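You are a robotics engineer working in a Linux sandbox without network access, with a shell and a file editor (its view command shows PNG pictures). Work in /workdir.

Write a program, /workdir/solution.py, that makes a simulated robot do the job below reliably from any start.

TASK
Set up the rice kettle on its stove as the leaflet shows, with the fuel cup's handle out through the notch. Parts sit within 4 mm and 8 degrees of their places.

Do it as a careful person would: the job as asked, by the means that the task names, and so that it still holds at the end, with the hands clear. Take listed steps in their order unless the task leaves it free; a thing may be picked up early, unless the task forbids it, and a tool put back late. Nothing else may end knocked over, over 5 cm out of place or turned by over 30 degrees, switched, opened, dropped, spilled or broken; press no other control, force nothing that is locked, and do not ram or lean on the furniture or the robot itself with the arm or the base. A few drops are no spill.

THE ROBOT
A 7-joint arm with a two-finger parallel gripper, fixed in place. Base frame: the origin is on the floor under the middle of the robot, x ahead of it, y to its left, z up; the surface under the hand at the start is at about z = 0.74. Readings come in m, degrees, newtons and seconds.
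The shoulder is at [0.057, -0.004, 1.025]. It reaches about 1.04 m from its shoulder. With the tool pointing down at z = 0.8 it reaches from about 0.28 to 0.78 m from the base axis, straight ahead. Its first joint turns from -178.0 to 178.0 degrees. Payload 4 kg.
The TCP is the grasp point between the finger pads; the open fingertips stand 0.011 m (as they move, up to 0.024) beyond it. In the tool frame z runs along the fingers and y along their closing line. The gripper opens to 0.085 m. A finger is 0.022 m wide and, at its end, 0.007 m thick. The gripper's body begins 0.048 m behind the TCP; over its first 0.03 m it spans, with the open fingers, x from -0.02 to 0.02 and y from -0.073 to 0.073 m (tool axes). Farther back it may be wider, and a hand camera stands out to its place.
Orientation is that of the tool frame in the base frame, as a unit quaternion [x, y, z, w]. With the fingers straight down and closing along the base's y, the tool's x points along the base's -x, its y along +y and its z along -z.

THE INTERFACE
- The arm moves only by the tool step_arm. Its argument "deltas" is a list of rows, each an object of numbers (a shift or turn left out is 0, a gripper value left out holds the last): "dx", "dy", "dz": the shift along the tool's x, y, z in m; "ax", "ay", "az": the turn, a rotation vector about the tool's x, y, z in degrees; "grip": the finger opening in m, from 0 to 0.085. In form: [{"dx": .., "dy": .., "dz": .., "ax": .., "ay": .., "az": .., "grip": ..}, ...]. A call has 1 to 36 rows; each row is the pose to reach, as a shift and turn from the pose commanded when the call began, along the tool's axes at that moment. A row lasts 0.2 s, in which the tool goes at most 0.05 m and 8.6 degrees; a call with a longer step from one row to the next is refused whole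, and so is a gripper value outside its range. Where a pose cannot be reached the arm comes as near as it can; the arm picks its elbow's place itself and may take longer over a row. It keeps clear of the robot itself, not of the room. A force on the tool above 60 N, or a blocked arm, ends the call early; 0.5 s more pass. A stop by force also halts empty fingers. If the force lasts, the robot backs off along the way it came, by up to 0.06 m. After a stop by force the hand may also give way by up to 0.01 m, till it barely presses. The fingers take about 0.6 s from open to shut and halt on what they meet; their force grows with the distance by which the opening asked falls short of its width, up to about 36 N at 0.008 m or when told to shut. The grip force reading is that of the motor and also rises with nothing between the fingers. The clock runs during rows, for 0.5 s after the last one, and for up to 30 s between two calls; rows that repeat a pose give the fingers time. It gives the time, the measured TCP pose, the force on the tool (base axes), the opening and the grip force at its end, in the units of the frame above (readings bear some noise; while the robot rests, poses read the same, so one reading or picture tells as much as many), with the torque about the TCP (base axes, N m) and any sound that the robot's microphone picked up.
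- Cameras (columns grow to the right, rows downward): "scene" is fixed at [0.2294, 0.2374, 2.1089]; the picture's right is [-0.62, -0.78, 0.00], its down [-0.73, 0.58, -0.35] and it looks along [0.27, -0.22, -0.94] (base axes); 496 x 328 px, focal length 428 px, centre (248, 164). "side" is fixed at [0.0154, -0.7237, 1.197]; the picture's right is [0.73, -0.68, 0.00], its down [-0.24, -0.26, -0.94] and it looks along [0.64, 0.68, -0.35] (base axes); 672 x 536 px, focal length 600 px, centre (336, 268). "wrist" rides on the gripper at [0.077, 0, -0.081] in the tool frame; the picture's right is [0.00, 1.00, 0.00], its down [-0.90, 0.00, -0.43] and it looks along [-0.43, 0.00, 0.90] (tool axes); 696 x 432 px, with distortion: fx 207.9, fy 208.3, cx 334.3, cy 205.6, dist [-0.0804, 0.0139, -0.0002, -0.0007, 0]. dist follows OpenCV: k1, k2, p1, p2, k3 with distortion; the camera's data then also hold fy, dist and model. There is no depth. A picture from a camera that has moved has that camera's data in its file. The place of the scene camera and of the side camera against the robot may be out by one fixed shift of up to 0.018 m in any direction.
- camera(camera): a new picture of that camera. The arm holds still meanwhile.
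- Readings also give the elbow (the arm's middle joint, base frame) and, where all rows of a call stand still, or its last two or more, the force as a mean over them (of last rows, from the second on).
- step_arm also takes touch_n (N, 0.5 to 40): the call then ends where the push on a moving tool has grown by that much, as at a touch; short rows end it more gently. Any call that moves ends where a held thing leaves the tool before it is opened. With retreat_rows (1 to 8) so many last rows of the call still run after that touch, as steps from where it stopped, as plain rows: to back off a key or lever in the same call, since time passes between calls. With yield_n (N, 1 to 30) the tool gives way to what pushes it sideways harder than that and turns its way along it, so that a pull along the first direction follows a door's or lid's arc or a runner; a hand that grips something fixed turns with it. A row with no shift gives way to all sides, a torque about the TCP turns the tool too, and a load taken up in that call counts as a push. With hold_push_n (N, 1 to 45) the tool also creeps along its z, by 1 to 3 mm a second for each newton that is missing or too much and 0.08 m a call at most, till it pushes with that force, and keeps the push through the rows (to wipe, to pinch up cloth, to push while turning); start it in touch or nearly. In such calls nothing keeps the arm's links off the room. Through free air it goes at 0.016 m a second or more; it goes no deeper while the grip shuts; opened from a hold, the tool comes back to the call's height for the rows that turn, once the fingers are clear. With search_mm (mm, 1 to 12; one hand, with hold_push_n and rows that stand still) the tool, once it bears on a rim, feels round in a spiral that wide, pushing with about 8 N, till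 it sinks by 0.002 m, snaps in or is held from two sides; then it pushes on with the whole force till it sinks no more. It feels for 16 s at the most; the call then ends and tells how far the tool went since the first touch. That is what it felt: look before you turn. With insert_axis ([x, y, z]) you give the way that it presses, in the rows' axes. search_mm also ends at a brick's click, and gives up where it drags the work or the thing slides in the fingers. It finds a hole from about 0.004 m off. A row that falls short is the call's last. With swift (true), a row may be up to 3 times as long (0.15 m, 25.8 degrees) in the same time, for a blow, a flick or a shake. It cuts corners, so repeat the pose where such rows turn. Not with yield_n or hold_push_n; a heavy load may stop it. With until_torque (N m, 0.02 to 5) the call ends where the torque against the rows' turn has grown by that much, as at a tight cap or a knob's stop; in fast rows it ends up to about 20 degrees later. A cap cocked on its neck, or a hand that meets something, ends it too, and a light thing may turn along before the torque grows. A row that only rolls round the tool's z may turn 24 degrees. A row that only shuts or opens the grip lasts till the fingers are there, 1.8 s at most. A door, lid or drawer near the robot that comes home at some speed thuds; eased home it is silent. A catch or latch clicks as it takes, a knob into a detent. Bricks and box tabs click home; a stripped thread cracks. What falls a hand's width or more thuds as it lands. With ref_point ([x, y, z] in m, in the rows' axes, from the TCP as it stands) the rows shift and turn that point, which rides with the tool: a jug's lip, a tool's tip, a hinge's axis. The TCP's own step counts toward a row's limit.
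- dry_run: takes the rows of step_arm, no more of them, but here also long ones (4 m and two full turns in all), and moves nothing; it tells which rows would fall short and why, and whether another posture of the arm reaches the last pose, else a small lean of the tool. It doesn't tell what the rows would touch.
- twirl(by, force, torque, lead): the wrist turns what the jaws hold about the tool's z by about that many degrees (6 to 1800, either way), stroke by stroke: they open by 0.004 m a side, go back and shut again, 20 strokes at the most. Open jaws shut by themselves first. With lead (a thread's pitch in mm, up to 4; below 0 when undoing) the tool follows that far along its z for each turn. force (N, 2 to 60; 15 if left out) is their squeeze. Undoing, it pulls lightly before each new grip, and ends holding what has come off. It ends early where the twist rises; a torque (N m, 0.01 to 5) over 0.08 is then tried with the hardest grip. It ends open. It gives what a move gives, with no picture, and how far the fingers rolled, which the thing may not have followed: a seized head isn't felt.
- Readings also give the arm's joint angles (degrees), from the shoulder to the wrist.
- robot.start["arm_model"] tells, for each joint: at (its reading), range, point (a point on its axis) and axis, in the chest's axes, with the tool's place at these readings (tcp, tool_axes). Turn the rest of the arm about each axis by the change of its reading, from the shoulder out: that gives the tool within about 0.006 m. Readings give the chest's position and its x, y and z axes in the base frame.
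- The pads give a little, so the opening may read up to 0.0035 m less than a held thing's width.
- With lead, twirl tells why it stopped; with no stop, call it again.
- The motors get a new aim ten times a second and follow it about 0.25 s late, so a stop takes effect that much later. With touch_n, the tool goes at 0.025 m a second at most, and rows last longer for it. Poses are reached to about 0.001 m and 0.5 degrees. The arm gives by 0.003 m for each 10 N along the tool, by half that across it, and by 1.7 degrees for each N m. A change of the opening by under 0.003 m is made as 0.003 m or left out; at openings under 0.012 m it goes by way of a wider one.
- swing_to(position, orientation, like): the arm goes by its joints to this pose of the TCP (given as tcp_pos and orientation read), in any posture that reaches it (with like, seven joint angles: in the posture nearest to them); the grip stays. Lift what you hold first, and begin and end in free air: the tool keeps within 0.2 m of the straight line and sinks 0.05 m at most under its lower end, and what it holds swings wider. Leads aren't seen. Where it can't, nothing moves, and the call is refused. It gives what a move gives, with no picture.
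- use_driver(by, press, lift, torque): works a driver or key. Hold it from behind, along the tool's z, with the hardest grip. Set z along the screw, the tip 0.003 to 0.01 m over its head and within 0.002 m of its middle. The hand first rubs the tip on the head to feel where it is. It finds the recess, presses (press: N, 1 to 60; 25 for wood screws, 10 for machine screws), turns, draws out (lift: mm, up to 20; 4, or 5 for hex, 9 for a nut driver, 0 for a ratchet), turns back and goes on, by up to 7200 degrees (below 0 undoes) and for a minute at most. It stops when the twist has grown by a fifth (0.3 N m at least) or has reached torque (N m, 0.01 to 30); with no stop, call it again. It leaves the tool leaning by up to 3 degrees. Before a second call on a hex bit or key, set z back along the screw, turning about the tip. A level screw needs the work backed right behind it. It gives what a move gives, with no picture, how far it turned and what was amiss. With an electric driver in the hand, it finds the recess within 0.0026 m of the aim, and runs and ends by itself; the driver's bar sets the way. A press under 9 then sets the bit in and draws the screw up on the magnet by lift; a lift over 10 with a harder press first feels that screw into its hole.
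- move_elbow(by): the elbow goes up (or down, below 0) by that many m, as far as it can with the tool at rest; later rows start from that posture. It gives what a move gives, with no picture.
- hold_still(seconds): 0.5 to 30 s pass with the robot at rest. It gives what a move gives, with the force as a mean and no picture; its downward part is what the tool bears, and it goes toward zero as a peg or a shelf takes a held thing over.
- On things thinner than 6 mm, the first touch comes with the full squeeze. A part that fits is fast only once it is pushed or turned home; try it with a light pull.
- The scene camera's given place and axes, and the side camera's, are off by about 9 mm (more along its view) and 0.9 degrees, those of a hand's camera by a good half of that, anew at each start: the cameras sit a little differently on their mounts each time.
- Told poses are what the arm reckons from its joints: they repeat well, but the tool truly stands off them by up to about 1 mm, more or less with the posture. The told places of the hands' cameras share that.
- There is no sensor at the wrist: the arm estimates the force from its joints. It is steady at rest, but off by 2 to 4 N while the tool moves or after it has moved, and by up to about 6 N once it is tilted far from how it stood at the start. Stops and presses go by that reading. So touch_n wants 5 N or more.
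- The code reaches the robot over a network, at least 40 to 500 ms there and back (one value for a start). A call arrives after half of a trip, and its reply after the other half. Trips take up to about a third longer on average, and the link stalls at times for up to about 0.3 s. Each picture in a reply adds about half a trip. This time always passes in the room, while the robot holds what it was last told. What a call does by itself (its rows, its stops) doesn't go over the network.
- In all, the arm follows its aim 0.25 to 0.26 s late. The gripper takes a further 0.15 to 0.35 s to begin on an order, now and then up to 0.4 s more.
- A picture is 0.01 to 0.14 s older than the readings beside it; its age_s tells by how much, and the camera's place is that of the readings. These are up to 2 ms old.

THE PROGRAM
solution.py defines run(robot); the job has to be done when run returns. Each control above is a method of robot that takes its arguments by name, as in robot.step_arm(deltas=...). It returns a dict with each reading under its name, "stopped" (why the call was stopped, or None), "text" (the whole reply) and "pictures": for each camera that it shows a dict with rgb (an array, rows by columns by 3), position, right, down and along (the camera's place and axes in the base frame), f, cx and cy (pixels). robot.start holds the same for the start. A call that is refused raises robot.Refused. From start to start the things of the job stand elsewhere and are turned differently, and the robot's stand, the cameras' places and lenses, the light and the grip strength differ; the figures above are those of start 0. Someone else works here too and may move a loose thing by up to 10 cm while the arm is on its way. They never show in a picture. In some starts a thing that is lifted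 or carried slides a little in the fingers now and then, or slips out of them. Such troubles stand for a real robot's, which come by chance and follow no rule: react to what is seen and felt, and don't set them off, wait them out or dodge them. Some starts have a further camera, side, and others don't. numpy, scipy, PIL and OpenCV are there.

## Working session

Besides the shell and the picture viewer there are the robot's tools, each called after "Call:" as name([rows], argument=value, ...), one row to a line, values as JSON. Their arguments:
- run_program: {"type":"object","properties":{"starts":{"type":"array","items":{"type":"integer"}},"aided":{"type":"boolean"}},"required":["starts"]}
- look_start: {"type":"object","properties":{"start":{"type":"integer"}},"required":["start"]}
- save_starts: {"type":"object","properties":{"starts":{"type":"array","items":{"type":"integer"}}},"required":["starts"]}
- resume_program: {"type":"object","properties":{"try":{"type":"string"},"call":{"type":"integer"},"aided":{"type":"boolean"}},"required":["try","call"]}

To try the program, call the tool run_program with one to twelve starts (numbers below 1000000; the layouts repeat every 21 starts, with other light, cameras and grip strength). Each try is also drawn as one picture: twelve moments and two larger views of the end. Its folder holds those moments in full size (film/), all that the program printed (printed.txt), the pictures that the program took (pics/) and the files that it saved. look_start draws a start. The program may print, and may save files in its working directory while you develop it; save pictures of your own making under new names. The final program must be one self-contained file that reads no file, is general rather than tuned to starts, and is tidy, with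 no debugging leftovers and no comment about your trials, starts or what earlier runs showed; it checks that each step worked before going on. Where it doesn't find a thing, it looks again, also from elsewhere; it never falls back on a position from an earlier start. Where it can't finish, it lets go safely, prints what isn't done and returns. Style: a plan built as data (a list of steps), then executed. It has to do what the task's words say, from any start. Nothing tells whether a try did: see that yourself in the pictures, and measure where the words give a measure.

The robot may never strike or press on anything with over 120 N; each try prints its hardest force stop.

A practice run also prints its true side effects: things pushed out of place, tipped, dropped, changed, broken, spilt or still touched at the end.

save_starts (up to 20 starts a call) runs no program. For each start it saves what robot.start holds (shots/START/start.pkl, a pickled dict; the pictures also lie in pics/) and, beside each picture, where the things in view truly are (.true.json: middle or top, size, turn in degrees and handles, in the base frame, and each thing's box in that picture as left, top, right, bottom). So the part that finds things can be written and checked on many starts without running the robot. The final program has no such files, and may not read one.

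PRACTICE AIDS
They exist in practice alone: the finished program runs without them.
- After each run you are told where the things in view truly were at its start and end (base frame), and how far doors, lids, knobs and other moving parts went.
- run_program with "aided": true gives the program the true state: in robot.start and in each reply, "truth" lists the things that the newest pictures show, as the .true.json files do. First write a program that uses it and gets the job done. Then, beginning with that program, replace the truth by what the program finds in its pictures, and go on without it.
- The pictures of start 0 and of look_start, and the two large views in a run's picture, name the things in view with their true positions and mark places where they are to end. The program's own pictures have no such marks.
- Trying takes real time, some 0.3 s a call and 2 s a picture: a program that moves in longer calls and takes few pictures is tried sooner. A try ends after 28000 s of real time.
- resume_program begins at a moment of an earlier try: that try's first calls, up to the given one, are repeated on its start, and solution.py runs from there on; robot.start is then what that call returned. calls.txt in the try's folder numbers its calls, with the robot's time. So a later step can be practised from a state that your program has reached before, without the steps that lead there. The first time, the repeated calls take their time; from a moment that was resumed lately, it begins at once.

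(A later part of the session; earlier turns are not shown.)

```bash
cd /workdir/dev && ls && cat build.sh && cat dbg.py && cp /workdir/my/final_ctx7a.py /workdir/solution.py && md5sum /workdir/solution.py && wc -l p*.py && diff <(cat /workdir/my/dev_ctx7/p*.py) <(cat p*.py)
```

```text
base.py
build.sh
dbg.py
ed.py
exp.json
p1_geometry.py
p2_parts.py
p3_vision.py
p4_arm.py
p5_job.py
x1.py
x2.py
x3.py
#!/bin/bash
cd /workdir/dev
if [ "$1" = final ]; then cat p[1-9]_*.py > ../solution.py; else cat p[1-9]_*.py dbg.py $1 > ../solution.py; fi
python3 -c "import ast;ast.parse(open('../solution.py').read())"; wc -l ../solution.py


# ======== development wrapper ========
import pickle, traceback, time as _time
_NAMES={'slab':SLAB,'stove':STOVE,'cup':CUP,'block':FUEL,'ring':RING,'kettle':KETTLE,'insert':STEAMER,'lid':LID}
_S=dict(log=[],job=None,ctx=[],n=0,t=0.0,truth={},calls=[])
def _tp(truth):
    out={}
    for t in truth or []:
        p=_NAMES.get(t['name'].split()[-1])
        if p is None: continue
        c=np.array(t['centre']); c[2]=t['foot_top_z'][0]; yaw=t['yaw']-90
        if p is CUP: c=c-0.035*heading(yaw)
        out[p]=Pose.upright(c,yaw)
    return out
DROP_ON=('fuel cup',); DROP_RANGE=(0.003,0.11); PLAN[:]=PLAN[:2]
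if DROP_ON: MOST_REPEATS=4
def _f(p): return f"[{p.p[0]:.4f} {p.p[1]:.4f} {p.p[2]:.4f} y{p.yaw:.1f} t{p.tilt:.1f}]"
_out=[]
def _say(*a): _out.append(f"{_S['n']:3d} {_S['t']:5.0f}s "+' '.join(str(x) for x in a))
_DROP=dict(on=DROP_ON,rng=None,done=set(),at={})
def _drop(fn,name,kw):
    j=_S['job']
    if not _DROP['on'] or name!='step_arm' or not j or not j.held or not _S['ctx'] or _S['ctx'][-1]!='seat' or 'touch_n' in kw: return
    part=j.held.part
    if _DROP['rng'] is None:
        _DROP['rng']=np.random.default_rng(int(abs(j.scene[SLAB].p[0])*1e9)%2**31)
        _DROP['on']=_DROP['on'][_DROP['rng'].integers(max(1,len(_DROP['on'])-1)):]
    if part.name in _DROP['done'] or part.name not in _DROP['on']: return
    at=_DROP['at'].setdefault(part.name,_DROP['rng'].uniform(*DROP_RANGE))
    for i,row in enumerate(kw['deltas']):
        pose=j.arm.aim@Pose.of_step([row.get(k,0) for k in ('dx','dy','dz','ax','ay','az')])@j.held.pose
        if norm((pose.p-j.scene[SLAB].p)[:2])<at:
            _DROP['done'].add(part.name); w=j.arm.opening
            r=fn(deltas=kw['deltas'][:i+1]+[row]+[{**row,'grip':max(w+0.008,0.016)}]*8+[{**row,'grip':0.0}]*5)
            _say('DROP',part.name,_f(pose),round(at,3)); print('drop',part.name,round(at,3)); r['stopped']='dropped'
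            return r
class _Rec:
    def __init__(s,r): s._r=r; s.start=r.start; s.Refused=r.Refused; s.last=r.start
    def __getattr__(s,name):
        fn=getattr(s._r,name)
        def call(**kw):
            r=_drop(fn,name,kw) or fn(**kw); _S['n']+=1
            if name=='camera':
                j=_S['job']; pk=lambda p:(p.p,p.R)
                _S['truth']=_tp(r.get('truth'))
                _S['log'].append(dict(tag='/'.join(_S['ctx']),n=_S['n'],last={k:v for k,v in s.last.items() if k not in('pictures','truth','arm_model')},pic=r['pictures'][kw['camera']],truth=r.get('truth'),
                    mount=pk(j.arm.mount),scene={p.name:pk(q) for p,q in j.scene.items()},stack=[p.name for p in j.stack],held=j.held and (_hp(j).name,pk(_hh(j))),leaflet=j.leaflet and pk(j.leaflet)))
                _say('  pic',len(_S['log'])-1,'/'.join(_S['ctx']))
            elif name!='dry_run':
                s.last=r; _S['t']=r['time']
                _S['calls'].append((_S['n'],name,{k:v for k,v in kw.items() if k!='deltas'},{k:v for k,v in r.items() if k not in('pictures','truth')}))
                extra=[l for l in r['text'].split('\n') if l.split(':')[0] not in ('time','tcp_pos','orientation','wrist_force','ft_torque','width','gripper_force','joint angles','elbow','chest position','chest axes',"joints allow a turn about the tool's z of")]
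                if extra and name!='move_elbow' and not extra[0].startswith('mean'): _say('  #',' | '.join(extra)[:150],r['tcp_pos'],r['width'],r['wrist_force'])
            return r
        return call
def _hp(j): return j.held[0] if isinstance(j.held,tuple) else j.held.part
def _hh(j): return j.held[1] if isinstance(j.held,tuple) else j.held.pose
def _wrap(name,after=None):
    if not hasattr(Job,name): return
    fn=getattr(Job,name)
    def w(self,*a,**k):
        _S['job']=self; x=a[0] if a else None
        pn=getattr(getattr(x,'part',x),'name','')
        before=(dict(self.scene),self.held and _hh(self))
        _S['ctx'].append(name+(':'+pn if pn and not any(pn in c for c in _S['ctx']) else ''))
        try:
            r=fn(self,*a,**k)
            if after: after(self,a,r,before)
            return r
        except Setback as e:
            if not hasattr(e,'said'): e.said=1; _say('SETBACK',name,e)
            raise
        finally: _S['ctx'].pop()
    setattr(Job,name,w)
def _err(part,pose):
    t=_S['truth'].get(part)
    return '' if t is None else f" err {((pose.p-t.p)*1e3).round(1)}"+(f" {wrap(pose.yaw-t.yaw,part.period):.1f}" if part.period else '')
def _stock(j,a,r,b):
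    _say('mount',(j.arm.mount.p*1e3).round(2),rotvec(j.arm.mount.R).round(2),'leaflet',_f(j.leaflet))
    for p,q in j.scene.items(): _say('   ',p.name,_f(q))
_wrap('take_stock',_stock); _wrap('search',_stock)
_wrap('locate',lambda j,a,r,b:_say('locate',a[0].name,_f(j.scene[a[0]])+_err(a[0],j.scene[a[0]]),_S.get('q')))
_wrap('refresh',lambda j,a,r,b:_say('refresh',r,a[1].name,_f(j.scene[a[1]])+_err(a[1],j.scene[a[1]]) if a[1] in j.scene else 'LOST',_S.get('q')))
_wrap('refresh_stack',lambda j,a,r,b:_say('stack',r,((j.scene[SLAB].p-b[0][SLAB].p)*1e3).round(2),_err(j.stack[-1],j.scene[j.stack[-1]])))
def _mh(j,a,r,b):
    d=_hh(j)@b[1].inverse
    _say('held',((_hh(j).p-b[1].p)*1e3).round(1),rotvec(d.R).round(1),f'q{r.quality:.2f}','w',j.arm.opening,_err(_hp(j),r.pose))
_wrap('measure_held',_mh)
_wrap('pick',lambda j,a,r,b:_say('pick',a[0].name,'J',[round(x) for x in j.arm.state['joint angles']],'lean',round(180-j.arm.pose.tilt)))
_wrap('seat',lambda j,a,r,b:_say('seated',a[0].part.name,(((j.arm.pose@_hh(j)).p-j.goal(a[0]).p)*1e3).round(1),j.arm.state['wrist_force']))
def _in(j,a,r,b):
    for s in PLAN:
        if j.piled(s.part) and (s.part not in j.stack or s.part is j.stack[-1]) and s.base in j.scene:
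            pose=j.scene[s.part]; g=j.goal(s)
            _say('sits',s.part.name,s.part in j.stack,((pose.p-g.p)*1e3).round(1),'tilt',round(pose.tilt,1),'turn',round(wrap(pose.yaw-g.yaw,s.part.period or 1e-9),1),_S.get(s.part.name),_err(s.part,pose))
    for p in b[0]:
        if p not in j.scene: _say('LOST',p.name,_S.get(p.name))
_wrap('inspect',_in)
_fa=find_seated
def find_seated(*a):
    r=_fa(*a); _S[a[1].name]=f"q{r.quality:.2f} s{r.shown:.2f}"; return r
_wrap('trace',lambda j,a,r,b:_say('trace',a[0].name,_f(j.scene[a[0]]),'mid',j.scene[a[0]](a[0].height/2*UP).round(4),[(t['centre'],t.get('tilt')) for t in _S['log'][-1]['truth'] or [] if _NAMES.get(t['name'].split()[-1]) is a[0]],_S.get('q')))
for _n in ('recover','survey','calibrate_on','advance','drag','set_down','trace_stack'): _wrap(_n)
_judge=judge
def judge(*a,**k):
    r=_judge(*a,**k); _S['q']=f"q{r.quality:.2f} s{r.shown:.2f}"; return r
_run=run
def run(robot):
    t0=_time.process_time()
    try: _run(_Rec(robot))
    except Exception: _say(traceback.format_exc()); print(traceback.format_exc()[-600:])
    _say('cpu',round(_time.process_time()-t0))
    open('trace.txt','w').write('\n'.join(_out)+'\n')
    pickle.dump(_S['log'],open('log.pkl','wb')); pickle.dump(_S['calls'],open('calls.pkl','wb'))
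f415a5c98a9cf71277d667d178cf7219  /workdir/solution.py
  191 p1_geometry.py
  125 p2_parts.py
  434 p3_vision.py
  289 p4_arm.py
  649 p5_job.py
 1688 total
10,11c10,11
< from dataclasses import dataclass
< from functools import lru_cache
---
> from dataclasses import dataclass, replace
> from functools import lru_cache, partial
118a119,125
>     def surface(self, spacing=0.003):
>         """Evenly spread points and their normals, as if it had no bore."""
>         face = [(x, y) for x, y, _ in grid(self.radius, spacing) if np.hypot(x, y) < self.radius - 0.0001]
>         side = np.vstack([circle(self.radius, z, spacing=spacing) for z in middles(self.foot, self.top, spacing)])
>         ends = [(x, y, z, 0, 0, up) for (x, y), (z, up) in product(face, ((self.foot, -1), (self.top, 1)))]
>         return np.vstack([ends, np.c_[side[:, :3], np.cross(side[:, 3:], UP)]])
> 
138a146,164
>     def surface(self, spacing=0.003):
>         """Evenly spread points and their normals."""
>         rows = []
>         for axis, (corner, outward) in product(range(3), ((self.low, -1), (self.high, 1))):
>             ticks = [middles(a, b, spacing) for a, b in zip(self.low, self.high)]
>             ticks[axis] = [corner[axis]]
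>             rows += [(*point, *outward * np.eye(3)[axis]) for point in product(*ticks)]
>         return np.array(rows)
> 
> 
> def grid(reach, step, heights=(0.0,)):
>     ticks = np.arange(-reach, reach + step / 2, step)
>     return np.array(list(product(ticks, ticks, heights)))
> 
> 
> def middles(low, high, spacing):
>     """The middles of equal cells between low and high."""
>     return np.linspace(low, high, 2 * round((high - low) / spacing) + 1)[1::2]
> 
238d263
< FUEL_MIDDLE = 0.015 * UP
239a265,278
> FUEL_MIDDLE = 0.015 * UP
> HANDLE_MIDDLE = np.array([0.0775, 0.0, 0.02])
> 
> # The cup with the edges of its underside as well.
> TUMBLED_CUP = replace(CUP, edges=CUP.edges + [
>     circle(0.0237, 0.0005), mirrored(line((0.026, 0.005, 0.0148), (0.06, 0.005, 0.0148))),
>     outline((0.061, 0.094), (-0.007, 0.007), 0.0146)])
> 
> # The coloured surfaces by which the two parts that tumble easily are told in any attitude.
> PAINT = {
>     FUEL: {"blue": np.array([row for row in FUEL.solids[0].surface() if row[2] > 0.0117 or row[2] == 0])},
>     TUMBLED_CUP: {"red": CUP.solids[3].surface(),
>                   "dark": np.vstack([Tube(0, 0.024, 0, 0.023).surface(), CUP.solids[2].surface()])},
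> }
304c343
<         self.blue = cv2.erode(np.clip((-self.tints[..., 0] - 0.15) / 0.2, 0, 1), np.ones((3, 3))) * self.free
---
>         self.masks = self._masks()
339a379,385
>     def _masks(self):
>         """From 0 to 1, where the picture is blue, is red, and is darker than its surroundings."""
>         redness, light = self.tints[..., 0], self.tints[..., 2]
>         masks = {"blue": cv2.erode((-redness - 0.15) / 0.2, np.ones((3, 3))), "red": (redness - 0.05) / 0.12,
>                  "dark": cv2.GaussianBlur(light, (0, 0), 14) - light + 0.35}
>         return {name: np.clip(mask, 0, 1) * self.free for name, mask in masks.items()}
> 
486,488c532,534
< def grid(reach, step, heights=(0.0,)):
<     ticks = np.arange(-reach, reach + step / 2, step)
<     return np.array(list(product(ticks, ticks, heights)))
---
> def turned(pose, pivot, turns):
>     """The pose turned about a point of its own, by each of the rotation vectors."""
>     return [pose @ Pose(pivot, rot(turn)) @ Pose(-pivot) for turn in turns]
492,493c538
<     """The pose tilted about a point of its own, by each of the angles in each of the ways."""
<     return [pose @ Pose(pivot, rot(tilt * heading(way))) @ Pose(-pivot) for tilt, way in product(tilts, ways)]
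---
>     return turned(pose, pivot, [tilt * heading(way) for tilt, way in product(tilts, ways)])
504c549,565
< def ranked_overlays(views, part, poses, shifts, scene, handicap=0.0):
---
> def paint_overlay(view, part, pose, shifts, scene):
>     """How much of their own colour the part's surfaces cover, less what else they cover, for each of the shifts."""
>     scores = 0.0
>     for colour, paint in PAINT[part].items():
>         points = pose(paint[:, :3])
>         rays = view.camera.p - points
>         sizes = (rays * (paint[:, 3:] @ pose.R.T)).sum(1) / norm(rays)
>         seen = (sizes > 0) & view.sees(points, scene)
>         scores += (2 * view.sample(view.masks[colour], view.project(points[seen] + shifts[:, None])) - 1) @ sizes[seen]
>     return scores
> 
> 
> def full_overlay(view, part, pose, shifts, scene):
>     return paint_overlay(view, part, pose, shifts, scene) + 2 * overlay(view, part, pose, shifts, scene)
> 
> 
> def ranked_overlays(views, part, poses, shifts, scene, handicap=0.0, measure=overlay):
506c567
<     scores = np.array([sum(overlay(view, part, pose, shifts, scene) for view in views) for pose in poses])
---
>     scores = np.array([sum(measure(view, part, pose, shifts, scene) for view in views) for pose in poses])
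596,619c657,665
< def bluest(views, places, scene):
<     """The place that shows most blue in the pictures in which it is not hidden, or None."""
<     seen = np.array([view.sees(places, scene) for view in views])
<     blue = np.array([view.sample(cv2.GaussianBlur(view.blue, (0, 0), 6), view.project(places)) for view in views])
<     votes = np.where(seen, blue - 0.25, 0).sum(0)
<     return places[votes.argmax()] if votes.max() > 0.3 else None
< 
< 
< @lru_cache(maxsize=None)
< def blue_skin():
<     """Evenly spaced points and their normals on the fuel block, but for its foil band."""
<     face = grid(0.018, 0.003)[norm(grid(0.018, 0.003)) < 0.0179]
<     side = np.vstack([circle(0.018, z)[:, :3] for z in np.arange(0.0132, 0.03, 0.003)])
<     normals = np.vstack([0 * face - UP, 0 * face + UP, side * [1, 1, 0] / 0.018])
<     return np.vstack([face, face + 0.03 * UP, side]), normals
< 
< 
< def blue_overlay(view, pose, shifts, scene):
<     """How much blue the fuel block's blue faces cover, less what else they cover, for each of the shifts."""
<     points, normals = pose(blue_skin()[0]), blue_skin()[1] @ pose.R.T
<     rays = view.camera.p - points
<     sizes = (rays * normals).sum(1) / norm(rays)
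<     seen = (sizes > 0) & view.sees(points, scene)
<     return (2 * view.sample(view.blue, view.project(points[seen] + shifts[:, None])) - 1) @ sizes[seen]
---
> def find_spot(views, colour, places, scene):
>     """The place that best shows a spot of the colour in the pictures in which no other part is in line, or None."""
>     wooden = {part: scene[part] for part in (STEAMER, LID) if part in scene and colour == "red"}
>     votes = np.zeros(len(places))
>     for view in views:
>         seen = view.sees(places, scene) & view.sees(2 * places - view.camera.p, wooden)
>         spot, surround = (cv2.GaussianBlur(view.masks[colour], (0, 0), blur) for blur in (6, 24))
>         votes += seen * (view.sample(spot - surround, view.project(places)) - 0.25)
>     return places[votes.argmax()] if votes.max() > 0.2 else None
622c668
< def find_tumbled(views, middle, scene):
---
> def find_tumbled_fuel(views, middle, scene):
624,630c670,671
<     def scores(pose, shifts=np.zeros((1, 3))):
<         return sum(blue_overlay(view, pose, shifts, scene) + 2 * overlay(view, FUEL, pose, shifts, scene)
<                    for view in views)
< 
<     def ranked(poses, shifts):
<         table = np.array([scores(pose, shifts) for pose in poses])
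<         return [poses[row] + shifts[table[row].argmax()] for row in np.argsort(-table.max(1))]
---
>     def score(pose):
>         return sum(full_overlay(view, FUEL, pose, np.zeros((1, 3)), scene) for view in views)
631a673
>     ranked = partial(ranked_overlays, views, FUEL, scene=scene, measure=full_overlay)
643c685,705
<     return resting if clearance(resting(FUEL.skin), scene) > -0.003 and scores(resting) > 0.8 * scores(loose) else loose
---
>     return resting if clearance(resting(FUEL.skin), scene) > -0.003 and score(resting) > 0.8 * score(loose) else loose
> 
> 
> def find_tumbled_cup(views, handle, scene):
>     """The fuel cup with its handle near `handle`: first the way to the bowl, then the roll about that line."""
>     def refined(poses, measure, *stages):
>         ranked = partial(ranked_overlays, views, TUMBLED_CUP, scene=scene, measure=measure)
>         for angle, step in stages:
>             poses = [max(pose, on_table(CUP, pose), key=lambda option: option.p[2]) for pose in poses]
>             poses = [ranked(turned(pose, HANDLE_MIDDLE, angle * nudges), step * cube)[0] for pose in poses]
>         return ranked(poses, np.zeros((1, 3)))
> 
>     cube, nudges = grid(1, 1, range(-1, 2)), np.vstack([np.zeros(3), np.diag([2.5, 1, 1]), -np.diag([2.5, 1, 1])])
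>     poses = [Pose(handle, rot(yaw * UP) @ rot((0, pitch, 0))) @ Pose(-HANDLE_MIDDLE)
>              for yaw, pitch in product(range(0, 360, 12), range(24, -90, -12))]
>     pose = refined(refined(poses, paint_overlay)[:3], paint_overlay, (6, 0.003), (4, 0.003))[0]
>     poses = turned(pose, HANDLE_MIDDLE, [(angle, 0, 0) for angle in range(0, 360, 30)])
>     poses = refined(poses, paint_overlay, (6, 0.003), (5, 0.002), (3, 0.002))
>     for stages in (((3, 0.001), (2, 0.001)), ((3, 0.001), (1, 0.0005))):
>         poses = [fit(views, TUMBLED_CUP, pose, scene, FALLEN).pose for pose in refined(poses, full_overlay, *stages)[:6]]
>     return judge(views, TUMBLED_CUP, refined(poses, full_overlay)[0], scene)
901a964,969
> # The turns of the hand with which a tumbled part can be set down.
> SETTING_TURNS = {
>     FUEL: np.array([(0, lean, 0) for lean in LEANS]),
>     CUP: np.array([tilt * heading(way) for tilt, way in product(range(0, 41, 4), range(0, 360, 15))]),
> }
> 
903,906c971,974
< def resting_attitude(grasp):
<     """How a fuel block with this pose in the hand is best set down: on its foot, else its side, else its top."""
<     leans = np.array(sorted(LEANS, key=abs))
<     attitudes = FINGERS_DOWN @ rot(leans[:, None] * [0, 1, 0]) @ grasp.R
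---
> def resting_attitude(part, grasp):
>     """The most upright way to set down a part with this pose in the hand; the fuel block has to lie flat."""
>     turns = SETTING_TURNS[part]
>     attitudes = FINGERS_DOWN @ rot(turns) @ grasp.R
908c976
<     return attitudes[np.argmin(tilts / 90 + np.abs(wrap(tilts, 90)) / 12 + np.abs(leans) / 200)]
---
>     return attitudes[np.argmin(tilts / 90 + (part is FUEL) * np.abs(wrap(tilts, 90)) / 12 + norm(turns) / 200)]
911,913c979,987
< def righting_grips(pose):
<     """(handicap, grip) pairs for the fuel block at any pose; the nearer upright one can set it down, the better."""
<     axis, options = pose.R[:, 2], []
---
> def resting_tilt(part, hand, width):
>     """The tilt at which a part can be set down from this grip; infinite where the hand would touch the table first."""
>     rest = Pose(R=resting_attitude(part, hand.inverse))
>     return rest.tilt if rest(hand(hand_points(width)))[:, 2].min() > rest(part.skin)[:, 2].min() + 0.0025 else np.inf
> 
> 
> def fuel_grips(pose):
>     """(handicap, grip) pairs on the side or the ends of the fuel block at any pose."""
>     axis = pose.R[:, 2]
921d994
<         rest = Pose(R=resting_attitude(Pose(R=R.T @ pose.R)))
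926,930c999,1016
<             if rest(hand(hand_points(width)))[:, 2].min() > rest(FUEL.skin)[:, 2].min() + 0.0025:
<                 skimping = 60 * (high + abs(aside)) + 120 * (0.005 - depth) + 30 * (0.022 - room)
<                 grip = Grip(hand, width, width + room, 0.04 * back @ pose.R)
<                 options.append((rest.tilt / 15 + abs(lean) / 30 + skimping, grip))
<     return options
---
>             handicap = abs(lean) / 30 + 60 * (high + abs(aside)) + 120 * (0.005 - depth) + 30 * (0.022 - room)
>             yield handicap, Grip(hand, width, width + room, 0.04 * back @ pose.R)
> 
> 
> def handle_grips(pose):
>     """(handicap, grip) pairs on the handle of the fuel cup at any pose."""
>     for side, yaw, lean in product(range(0, 360, 90), (0, 180), range(-90, 91, 10)):
>         R = rot((side, 0, 0)) @ hand_pose(HANDLE_MIDDLE, yaw).R @ rot((0, lean, 0))
>         slant = 180 - Pose(R=pose.R @ R).tilt
>         for out, depth in product((0.0, 0.008), (0.011, 0.006)) if slant < 45 else ():
>             hand = Pose(HANDLE_MIDDLE + (out, 0, 0) + R[:, 2] * (depth - fingertip(0.014)), R)
>             yield slant / 20 + 60 * (out + 0.011 - depth), Grip(hand, 0.014, 0.036, -0.04 * R[:, 2])
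> 
> 
> def righting_grips(part, pose):
>     """(handicap, grip) pairs for a tumbled part; the nearer upright one can set it down, the better."""
>     return [(handicap + resting_tilt(part, grip.hand, grip.width) / 15, grip)
>             for handicap, grip in (fuel_grips if part is FUEL else handle_grips)(pose)]
1144c1230,1232
<             pose = self.sight_tumbled(views, before.p, top) if part is FUEL else self.sight_fallen(views, part)
---
>             pose = None if part is FUEL else self.sight_fallen(views, part)
>             if pose is None and part in (FUEL, CUP):
>                 pose = self.sight_tumbled(views, part, top)
1166,1170c1254,1264
<     def sight_tumbled(self, views, around, top):
<         others, heights = without(self.scene, FUEL), np.arange(TABLE_Z + 0.015, top + 0.01, 0.005)
<         middle = bluest(views, around * [1, 1, 0] + grid(0.14, 0.005, heights), others)
<         if middle is not None and self.backdrop_gap(middle[None]) > 0.005:
<             return find_tumbled(views, middle, others)
---
>     def sight_tumbled(self, views, part, top):
>         """The pose of the fuel block or the cup, whichever way up it lies, or None."""
>         others, heights = without(self.scene, part), np.arange(TABLE_Z + 0.007, top + 0.05, 0.005)
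>         places = self.scene[part].p * [1, 1, 0] + grid(0.15, 0.005, heights)
>         spot = find_spot(views, "blue" if part is FUEL else "red", places, others)
>         if spot is None or self.backdrop_gap(spot[None]) < 0.005:
>             return None
>         if part is FUEL:
>             return find_tumbled_fuel(views, spot, others)
>         seen = find_tumbled_cup(views, spot, others)
>         return seen.pose if seen.quality > 0.2 else None
1382c1476
<             options = righting_grips(self.scene[part])
---
>             options = righting_grips(part, self.scene[part])
1396c1490
<         attitude = resting_attitude(self.held.pose) if part is self.fallen else rot(pose.yaw * UP)
---
>         attitude = resting_attitude(part, self.held.pose) if part is self.fallen else rot(pose.yaw * UP)
1418c1512
<         if self.follow_moved(view) or not self.refresh(view, part):
---
>         if self.follow_moved(view) or not (self.refresh(view, part) or part is self.fallen):
1454c1548
<         """Opens the jaws a little and draws them straight up."""
---
>         """Opens the jaws a little and draws them straight up; from a tumbled part, back along their length."""
1458c1552
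<         self.go(into_reach(arm.aim + 0.04 * UP), pace=0.012)
---
>         self.go(into_reach(arm.aim + 0.04 * (-arm.aim.R[:, 2] if held.part is self.fallen else UP)), pace=0.012)
1509c1603
<         """Finds a fallen part.  The fuel block is brought to the table and turned until it stands on its foot."""
---
>         """Finds a fallen part.  A tumbled fuel block or cup is set on the table, more upright each time."""
1511,1512c1605,1608
<             grip = spot.tilt > 45 and self.handiest(part, spot, righting_grips(spot))
<             return spot.tilt < 45 or grip and Pose(R=resting_attitude(grip.hand.inverse)).tilt < spot.tilt - 45
---
>             if part is CUP or spot.tilt < 45:
>                 return True
>             grip = self.handiest(part, spot, righting_grips(part, spot))
>             return grip and resting_tilt(part, grip.hand, grip.width) < spot.tilt - 45
1515c1611,1612
<         if part is FUEL and (self.scene[part].tilt > 1 or self.scene[part].p[2] > TABLE_Z + 0.001):
---
>         pose = self.scene[part]
>         if (part is CUP and pose.tilt > 15) or (part is FUEL and (pose.tilt > 1 or pose.p[2] > TABLE_Z + 0.001)):
```

```bash
cd /workdir/dev && cat p1_geometry.py p2_parts.py
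```

```text
"""Sets up the rice kettle set in the leaflet's order: stove, fuel cup, fuel, ring, kettle, steamer, lid.

The parts are found by fitting their known shapes to the hand camera's pictures.  Each is measured
before it is gripped, again in the hand just over its seat, and once more after it is let go.
A part that has been moved, has slipped or does not sit right is found again and placed afresh.
Lengths are in metres and angles in degrees.
"""
from collections import Counter
from contextlib import suppress
from dataclasses import dataclass, replace
from functools import lru_cache, partial
from itertools import product, takewhile

import cv2
import numpy as np
from scipy.spatial.transform import Rotation

TABLE_Z = 0.74
UP = np.array([0.0, 0.0, 1.0])


# ------------------------------------------------------------------------------------------ geometry

def rot(vector):
    return Rotation.from_rotvec(vector, degrees=True).as_matrix()


def rotvec(matrix):
    return Rotation.from_matrix(matrix).as_rotvec(degrees=True)


def heading(yaw):
    return np.array([np.cos(np.radians(yaw)), np.sin(np.radians(yaw)), 0.0])


def bearing(vector):
    return np.degrees(np.arctan2(vector[1], vector[0]))


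def wrap(angle, period=360.0):
    return (angle + period / 2) % period - period / 2


def norm(vectors):
    return np.linalg.norm(vectors, axis=-1)


class Pose:
    """A frame: rotation matrix R and origin p.  Calling it carries points out of the frame."""

    def __init__(self, p=(0.0, 0.0, 0.0), R=np.eye(3)):
        self.p, self.R = np.array(p, float), R

    @classmethod
    def upright(cls, p, yaw=0.0):
        return cls(p, rot(yaw * UP))

    @classmethod
    def of_step(cls, step):
        return cls(step[:3], rot(step[3:]))

    def __call__(self, points):
        return np.asarray(points) @ self.R.T + self.p

    def __matmul__(self, other):
        R = self.R @ other.R
        return Pose(self(other.p), 1.5 * R - 0.5 * R @ R.T @ R)  # keeps R orthonormal over long chains

    def __add__(self, shift):
        return Pose(self.p + shift, self.R)

    @property
    def inverse(self):
        return Pose(-self.p @ self.R, self.R.T)

    @property
    def yaw(self):
        return bearing((self.R[0, 0] + self.R[1, 1], self.R[1, 0] - self.R[0, 1]))

    @property
    def tilt(self):
        return np.degrees(np.arccos(np.clip(self.R[2, 2], -1, 1)))


def slab_span(start, way, low, high):
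    """The stretch of the parameter over which start + t * way lies between low and high."""
    way = np.where(np.abs(way) < 1e-9, 1e-9, way)
    first, second = (low - start) / way, (high - start) / way
    return np.minimum(first, second), np.maximum(first, second)


@dataclass
class Tube:
    """A solid round the z axis; a disc where the bore is 0."""
    bore: float
    radius: float
    foot: float
    top: float

    def blocks(self, points, eye, pad):
        way = eye - points
        enter, leave = slab_span(points[:, 2], way[:, 2], self.foot - pad, self.top + pad)
        enter, leave = np.maximum(enter, 0), np.minimum(leave, 1)
        flat, along = points[:, :2], way[:, :2]
        closest = np.clip(-(flat * along).sum(1) / ((along ** 2).sum(1) + 1e-12), enter, leave)
        near, first, last = (norm(flat + t[:, None] * along) for t in (closest, enter, leave))
        return (enter < leave) & (near < self.radius + pad) & (np.maximum(first, last) > self.bore - pad)

    def distance(self, points):
        r, z = norm(points[:, :2]), points[:, 2]
        across = np.maximum(r - self.radius, self.bore - r) if self.bore else r - self.radius
        gaps = np.c_[across, np.maximum(z - self.top, self.foot - z)]
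        return norm(np.maximum(gaps, 0)) + np.minimum(gaps.max(1), 0)

    def skin(self, spacing):
        levels = np.linspace(self.foot, self.top, 2 + int((self.top - self.foot) / spacing))
        return np.vstack([circle(self.radius, z, spacing=spacing)[:, :3] for z in levels])

    def surface(self, spacing=0.003):
        """Evenly spread points and their normals, as if it had no bore."""
        face = [(x, y) for x, y, _ in grid(self.radius, spacing) if np.hypot(x, y) < self.radius - 0.0001]
        side = np.vstack([circle(self.radius, z, spacing=spacing) for z in middles(self.foot, self.top, spacing)])
        ends = [(x, y, z, 0, 0, up) for (x, y), (z, up) in product(face, ((self.foot, -1), (self.top, 1)))]
        return np.vstack([ends, np.c_[side[:, :3], np.cross(side[:, 3:], UP)]])


class Box:
    """A solid given by its extents along x, y and z."""

    def __init__(self, x, y, z):
        self.low, self.high = np.sort([x, y, z]).T

    def blocks(self, points, eye, pad):
        enter, leave = slab_span(points, eye - points, self.low - pad, self.high + pad)
        return np.maximum(enter.max(1), 0) < np.minimum(leave.min(1), 1)

    def distance(self, points):
        gaps = np.maximum(self.low - points, points - self.high)
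        return norm(np.maximum(gaps, 0)) + np.minimum(gaps.max(1), 0)

    def skin(self, spacing):
        axes = [np.linspace(a, b, 2 + int((b - a) / spacing)) for a, b in zip(self.low, self.high)]
        points = np.stack(np.meshgrid(*axes), -1).reshape(-1, 3)
        return points[self.distance(points) > -1e-6]

    def surface(self, spacing=0.003):
        """Evenly spread points and their normals."""
        rows = []
        for axis, (corner, outward) in product(range(3), ((self.low, -1), (self.high, 1))):
            ticks = [middles(a, b, spacing) for a, b in zip(self.low, self.high)]
            ticks[axis] = [corner[axis]]
            rows += [(*point, *outward * np.eye(3)[axis]) for point in product(*ticks)]
        return np.array(rows)


def grid(reach, step, heights=(0.0,)):
    ticks = np.arange(-reach, reach + step / 2, step)
    return np.array(list(product(ticks, ticks, heights)))


def middles(low, high, spacing):
    """The middles of equal cells between low and high."""
    return np.linspace(low, high, 2 * round((high - low) / spacing) + 1)[1::2]


def circle(radius, z, gap=0.0, spacing=0.003):
    """Edge points and their tangents round the z axis, leaving out `gap` degrees to either side of x."""
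    count = max(12, int(2 * np.pi * radius / spacing))
    angles = (np.arange(count) + 0.5) * 2 * np.pi / count - np.pi
    angles = angles[np.abs(angles) > np.radians(gap)]
    c, s = np.cos(angles), np.sin(angles)
    return np.c_[radius * c, radius * s, z + 0 * c, -s, c, 0 * c]


def line(start, end, spacing=0.003):
    """Edge points and their tangents along a straight edge."""
    start, way = np.array(start), np.subtract(end, start)
    count = max(3, int(norm(way) / spacing))
    points = start + np.linspace(0, 1, count + 2)[1:-1, None] * way
    return np.c_[points, np.tile(way / norm(way), (count, 1))]


def outline(x, y, z):
    corners = [(x[0], y[0], z), (x[1], y[0], z), (x[1], y[1], z), (x[0], y[1], z)]
    return np.vstack([line(corners[i - 1], corners[i]) for i in range(4)])


def mirrored(edge):
    return np.vstack([edge, edge * [1, -1, 1, 1, -1, 1]])


# ------------------------------------------------------------------------------------------ the parts
# A part's frame stands at the middle of its foot, with x toward the front of the finished set.

@dataclass(eq=False, repr=False)
class Part:
    name: str
    solids: list
    rims: list           # (radius, height) of the round edges that show from above
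    edges: list          # further edges
    faces: list          # (colour, inner radius, outer radius, height) of what shows from above
    period: float = 0.0  # the turn after which it looks the same; 0 for a round part
    gap: float = 0.0     # half the angle over which the rims are broken at the front
    blanks: tuple = ()   # lines along which no edge shows

    def __post_init__(self):
        rims = [circle(radius, z, self.gap, min(0.003, radius / 6)) for radius, z in self.rims]
        self.points, self.tangents = np.hsplit(np.vstack(rims + self.edges), 2)
        self.traces = np.vstack(rims + self.edges + list(self.blanks))
        self.skin = np.vstack([solid.skin(0.012) for solid in self.solids])
        self.height = self.skin[:, 2].max()
        self.radius = max(solid.radius for solid in self.solids if isinstance(solid, Tube))

    def distance(self, points):
        return np.min([solid.distance(points) for solid in self.solids], axis=0)


SLAB = Part(
    "slab", [Tube(0, 0.078, 0, 0.012), Tube(0.0595, 0.078, 0.012, 0.019)],
    rims=[(0.0777, 0.019), (0.0594, 0.019)], edges=[circle(0.0777, 0.002)],
    faces=[("slate", 0, 0.074, 0.019)])
STOVE = Part(
    "stove", [Tube(0, 0.058, 0, 0.008), Tube(0.05, 0.058, 0.008, 0.08)],
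    rims=[(0.0578, 0.08), (0.0502, 0.08)],
    edges=[circle(0.058, 0.002), mirrored(line((0.049, 0.0097, 0.08), (0.057, 0.0109, 0.08), spacing=0.0007)),
           mirrored(line((0.049, 0.0097, 0.02), (0.049, 0.0097, 0.08))),
           mirrored(line((0.057, 0.0109, 0.02), (0.057, 0.0109, 0.08)))],
    faces=[("clay", 0.052, 0.056, 0.08)], period=360, gap=13,
    blanks=[line((x, -0.007, 0.08), (x, 0.007, 0.08), spacing=0.0007) for x in (0.05, 0.0576)])
CUP = Part(
    "fuel cup", [Tube(0, 0.024, 0, 0.008), Tube(0.0205, 0.024, 0.008, 0.023),
                 Box((0.024, 0.061), (-0.005, 0.005), (0.014, 0.02)),
                 Box((0.061, 0.094), (-0.007, 0.007), (0.013, 0.027))],
    rims=[(0.024, 0.0225)],
    edges=[circle(0.0237, 0.002, gap=15), mirrored(line((0.026, 0.005, 0.019), (0.06, 0.005, 0.019))),
           outline((0.061, 0.094), (-0.007, 0.007), 0.0252),
           line((0.094, -0.004, 0.0252), (0.094, 0.004, 0.0252), spacing=0.001)],
    faces=[("iron", 0, 0.021, 0.023)], period=360, gap=15)
FUEL = Part(
    "fuel block", [Tube(0, 0.018, 0, 0.03)],
    rims=[(0.0174, 0.0298)], edges=[circle(0.018, 0.0115), circle(0.018, 0.001)],
    faces=[("blue", 0, 0.015, 0.03)])
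RING = Part(
    "ring", [Tube(0.045, 0.049, 0, 0.008), Tube(0.045, 0.061, 0.008, 0.018)],
    rims=[(0.0609, 0.018), (0.0462, 0.018)], edges=[circle(0.0607, 0.0085), circle(0.045, 0)],
    faces=[("iron", 0.048, 0.058, 0.018)])
KETTLE = Part(
    "kettle", [Tube(0, 0.03, 0, 0.005), Tube(0.03, 0.04, 0.005, 0.03), Tube(0.04, 0.058, 0.03, 0.033),
               Tube(0.043, 0.046, 0.033, 0.072)],
    rims=[(0.046, 0.072), (0.0428, 0.072), (0.0583, 0.0327)], edges=[],
    faces=[("steel", 0, 0.044, 0.072), ("steel", 0.047, 0.055, 0.033)])
STEAMER = Part(
    "steamer", [Tube(0, 0.041, 0, 0.003), Tube(0, 0.003, 0.003, 0.016), Tube(0, 0.008, 0.016, 0.03)],
    rims=[(0.0411, 0.003), (0.0077, 0.029)], edges=[],
    faces=[("polished", 0.016, 0.038, 0.003), ("wood", 0, 0.005, 0.027)])
LID = Part(
    "lid", [Tube(0, 0.041, 0, 0.006), Tube(0, 0.053, 0.006, 0.018),
            Box((0.012, 0.024), (-0.047, 0.047), (0.018, 0.042)),
            Box((-0.024, -0.012), (-0.047, 0.047), (0.018, 0.042))],
    rims=[(0.053, 0.0185)],
    edges=[circle(0.053, 0.006), outline((0.012, 0.024), (-0.047, 0.047), 0.0402),
           outline((-0.024, -0.012), (-0.047, 0.047), 0.0402)],
    faces=[("wood", 0, 0.049, 0.025)], period=180)
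PARTS = [SLAB, FUEL, LID, RING, CUP, KETTLE, STOVE, STEAMER]
FUEL_MIDDLE = 0.015 * UP
HANDLE_MIDDLE = np.array([0.0775, 0.0, 0.02])

# The cup with the edges of its underside as well.
TUMBLED_CUP = replace(CUP, edges=CUP.edges + [
    circle(0.0237, 0.0005), mirrored(line((0.026, 0.005, 0.0148), (0.06, 0.005, 0.0148))),
    outline((0.061, 0.094), (-0.007, 0.007), 0.0146)])

# The coloured surfaces by which the two parts that tumble easily are told in any attitude.
PAINT = {
    FUEL: {"blue": np.array([row for row in FUEL.solids[0].surface() if row[2] > 0.0117 or row[2] == 0])},
    TUMBLED_CUP: {"red": CUP.solids[3].surface(),
                  "dark": np.vstack([Tube(0, 0.024, 0, 0.023).surface(), CUP.solids[2].surface()])},
}

# Mean and spread of log(red / green), log(blue / green) and log(green), all relative to the table top.
COLOURS = {
    "table": ((0.0, -0.01, 0.0), (0.06, 0.08, 0.6)),
    "paper": ((-0.12, 0.32, 0.1), (0.08, 0.1, 0.35)),
    "slate": ((-0.13, 0.32, -0.65), (0.09, 0.11, 0.45)),
    "clay": ((-0.05, 0.11, 0.1), (0.07, 0.11, 0.5)),
    "iron": ((-0.07, 0.2, -1.7), (0.14, 0.24, 0.6)),
    "blue": ((-0.7, 0.54, -0.1), (0.3, 0.25, 0.8)),
    "steel": ((-0.07, 0.2, -0.9), (0.1, 0.16, 0.7)),
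    "polished": ((-0.04, 0.15, -0.3), (0.1, 0.16, 0.8)),
    "wood": ((0.2, -0.12, -0.65), (0.1, 0.13, 0.6)),
}


# ------------------------------------------------------------------------------------------ the hand

def fingertip(opening):
    """How far the fingertips stand beyond the TCP; they swing forward as the jaws shut."""
    return np.sqrt(0.057 ** 2 - (opening / 2 - 0.0055) ** 2) - 0.0328


def finger_boxes(opening):
    half, tip = opening / 2, fingertip(opening)
    boxes = [Box((-0.02, 0.02), (-0.04, 0.04), (-0.08, -0.048))]
    for side in (1, -1):
        boxes += [Box((-0.011, 0.011), (side * half, side * (half + 0.007)), (tip - 0.006, tip)),
                  Box((-0.011, 0.011), (side * half, side * (half + 0.014)), (tip - 0.043, tip - 0.006)),
                  Box((-0.018, 0.018), (side * half, side * (half + 0.036)), (tip - 0.058, tip - 0.043)),
                  Box((-0.02, 0.02), (side * min(half, 0.025), side * (0.063 + 0.3 * half)), (-0.09, tip - 0.058))]
    return boxes


WRIST_BOXES = [Box((-0.053, 0.04), (-0.04, 0.04), (-0.13, -0.078)),
               Box((0.04, 0.1), (-0.018, 0.018), (-0.115, -0.07)),
               Box((-0.046, 0.083), (-0.047, 0.047), (-0.2, -0.128))]
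```

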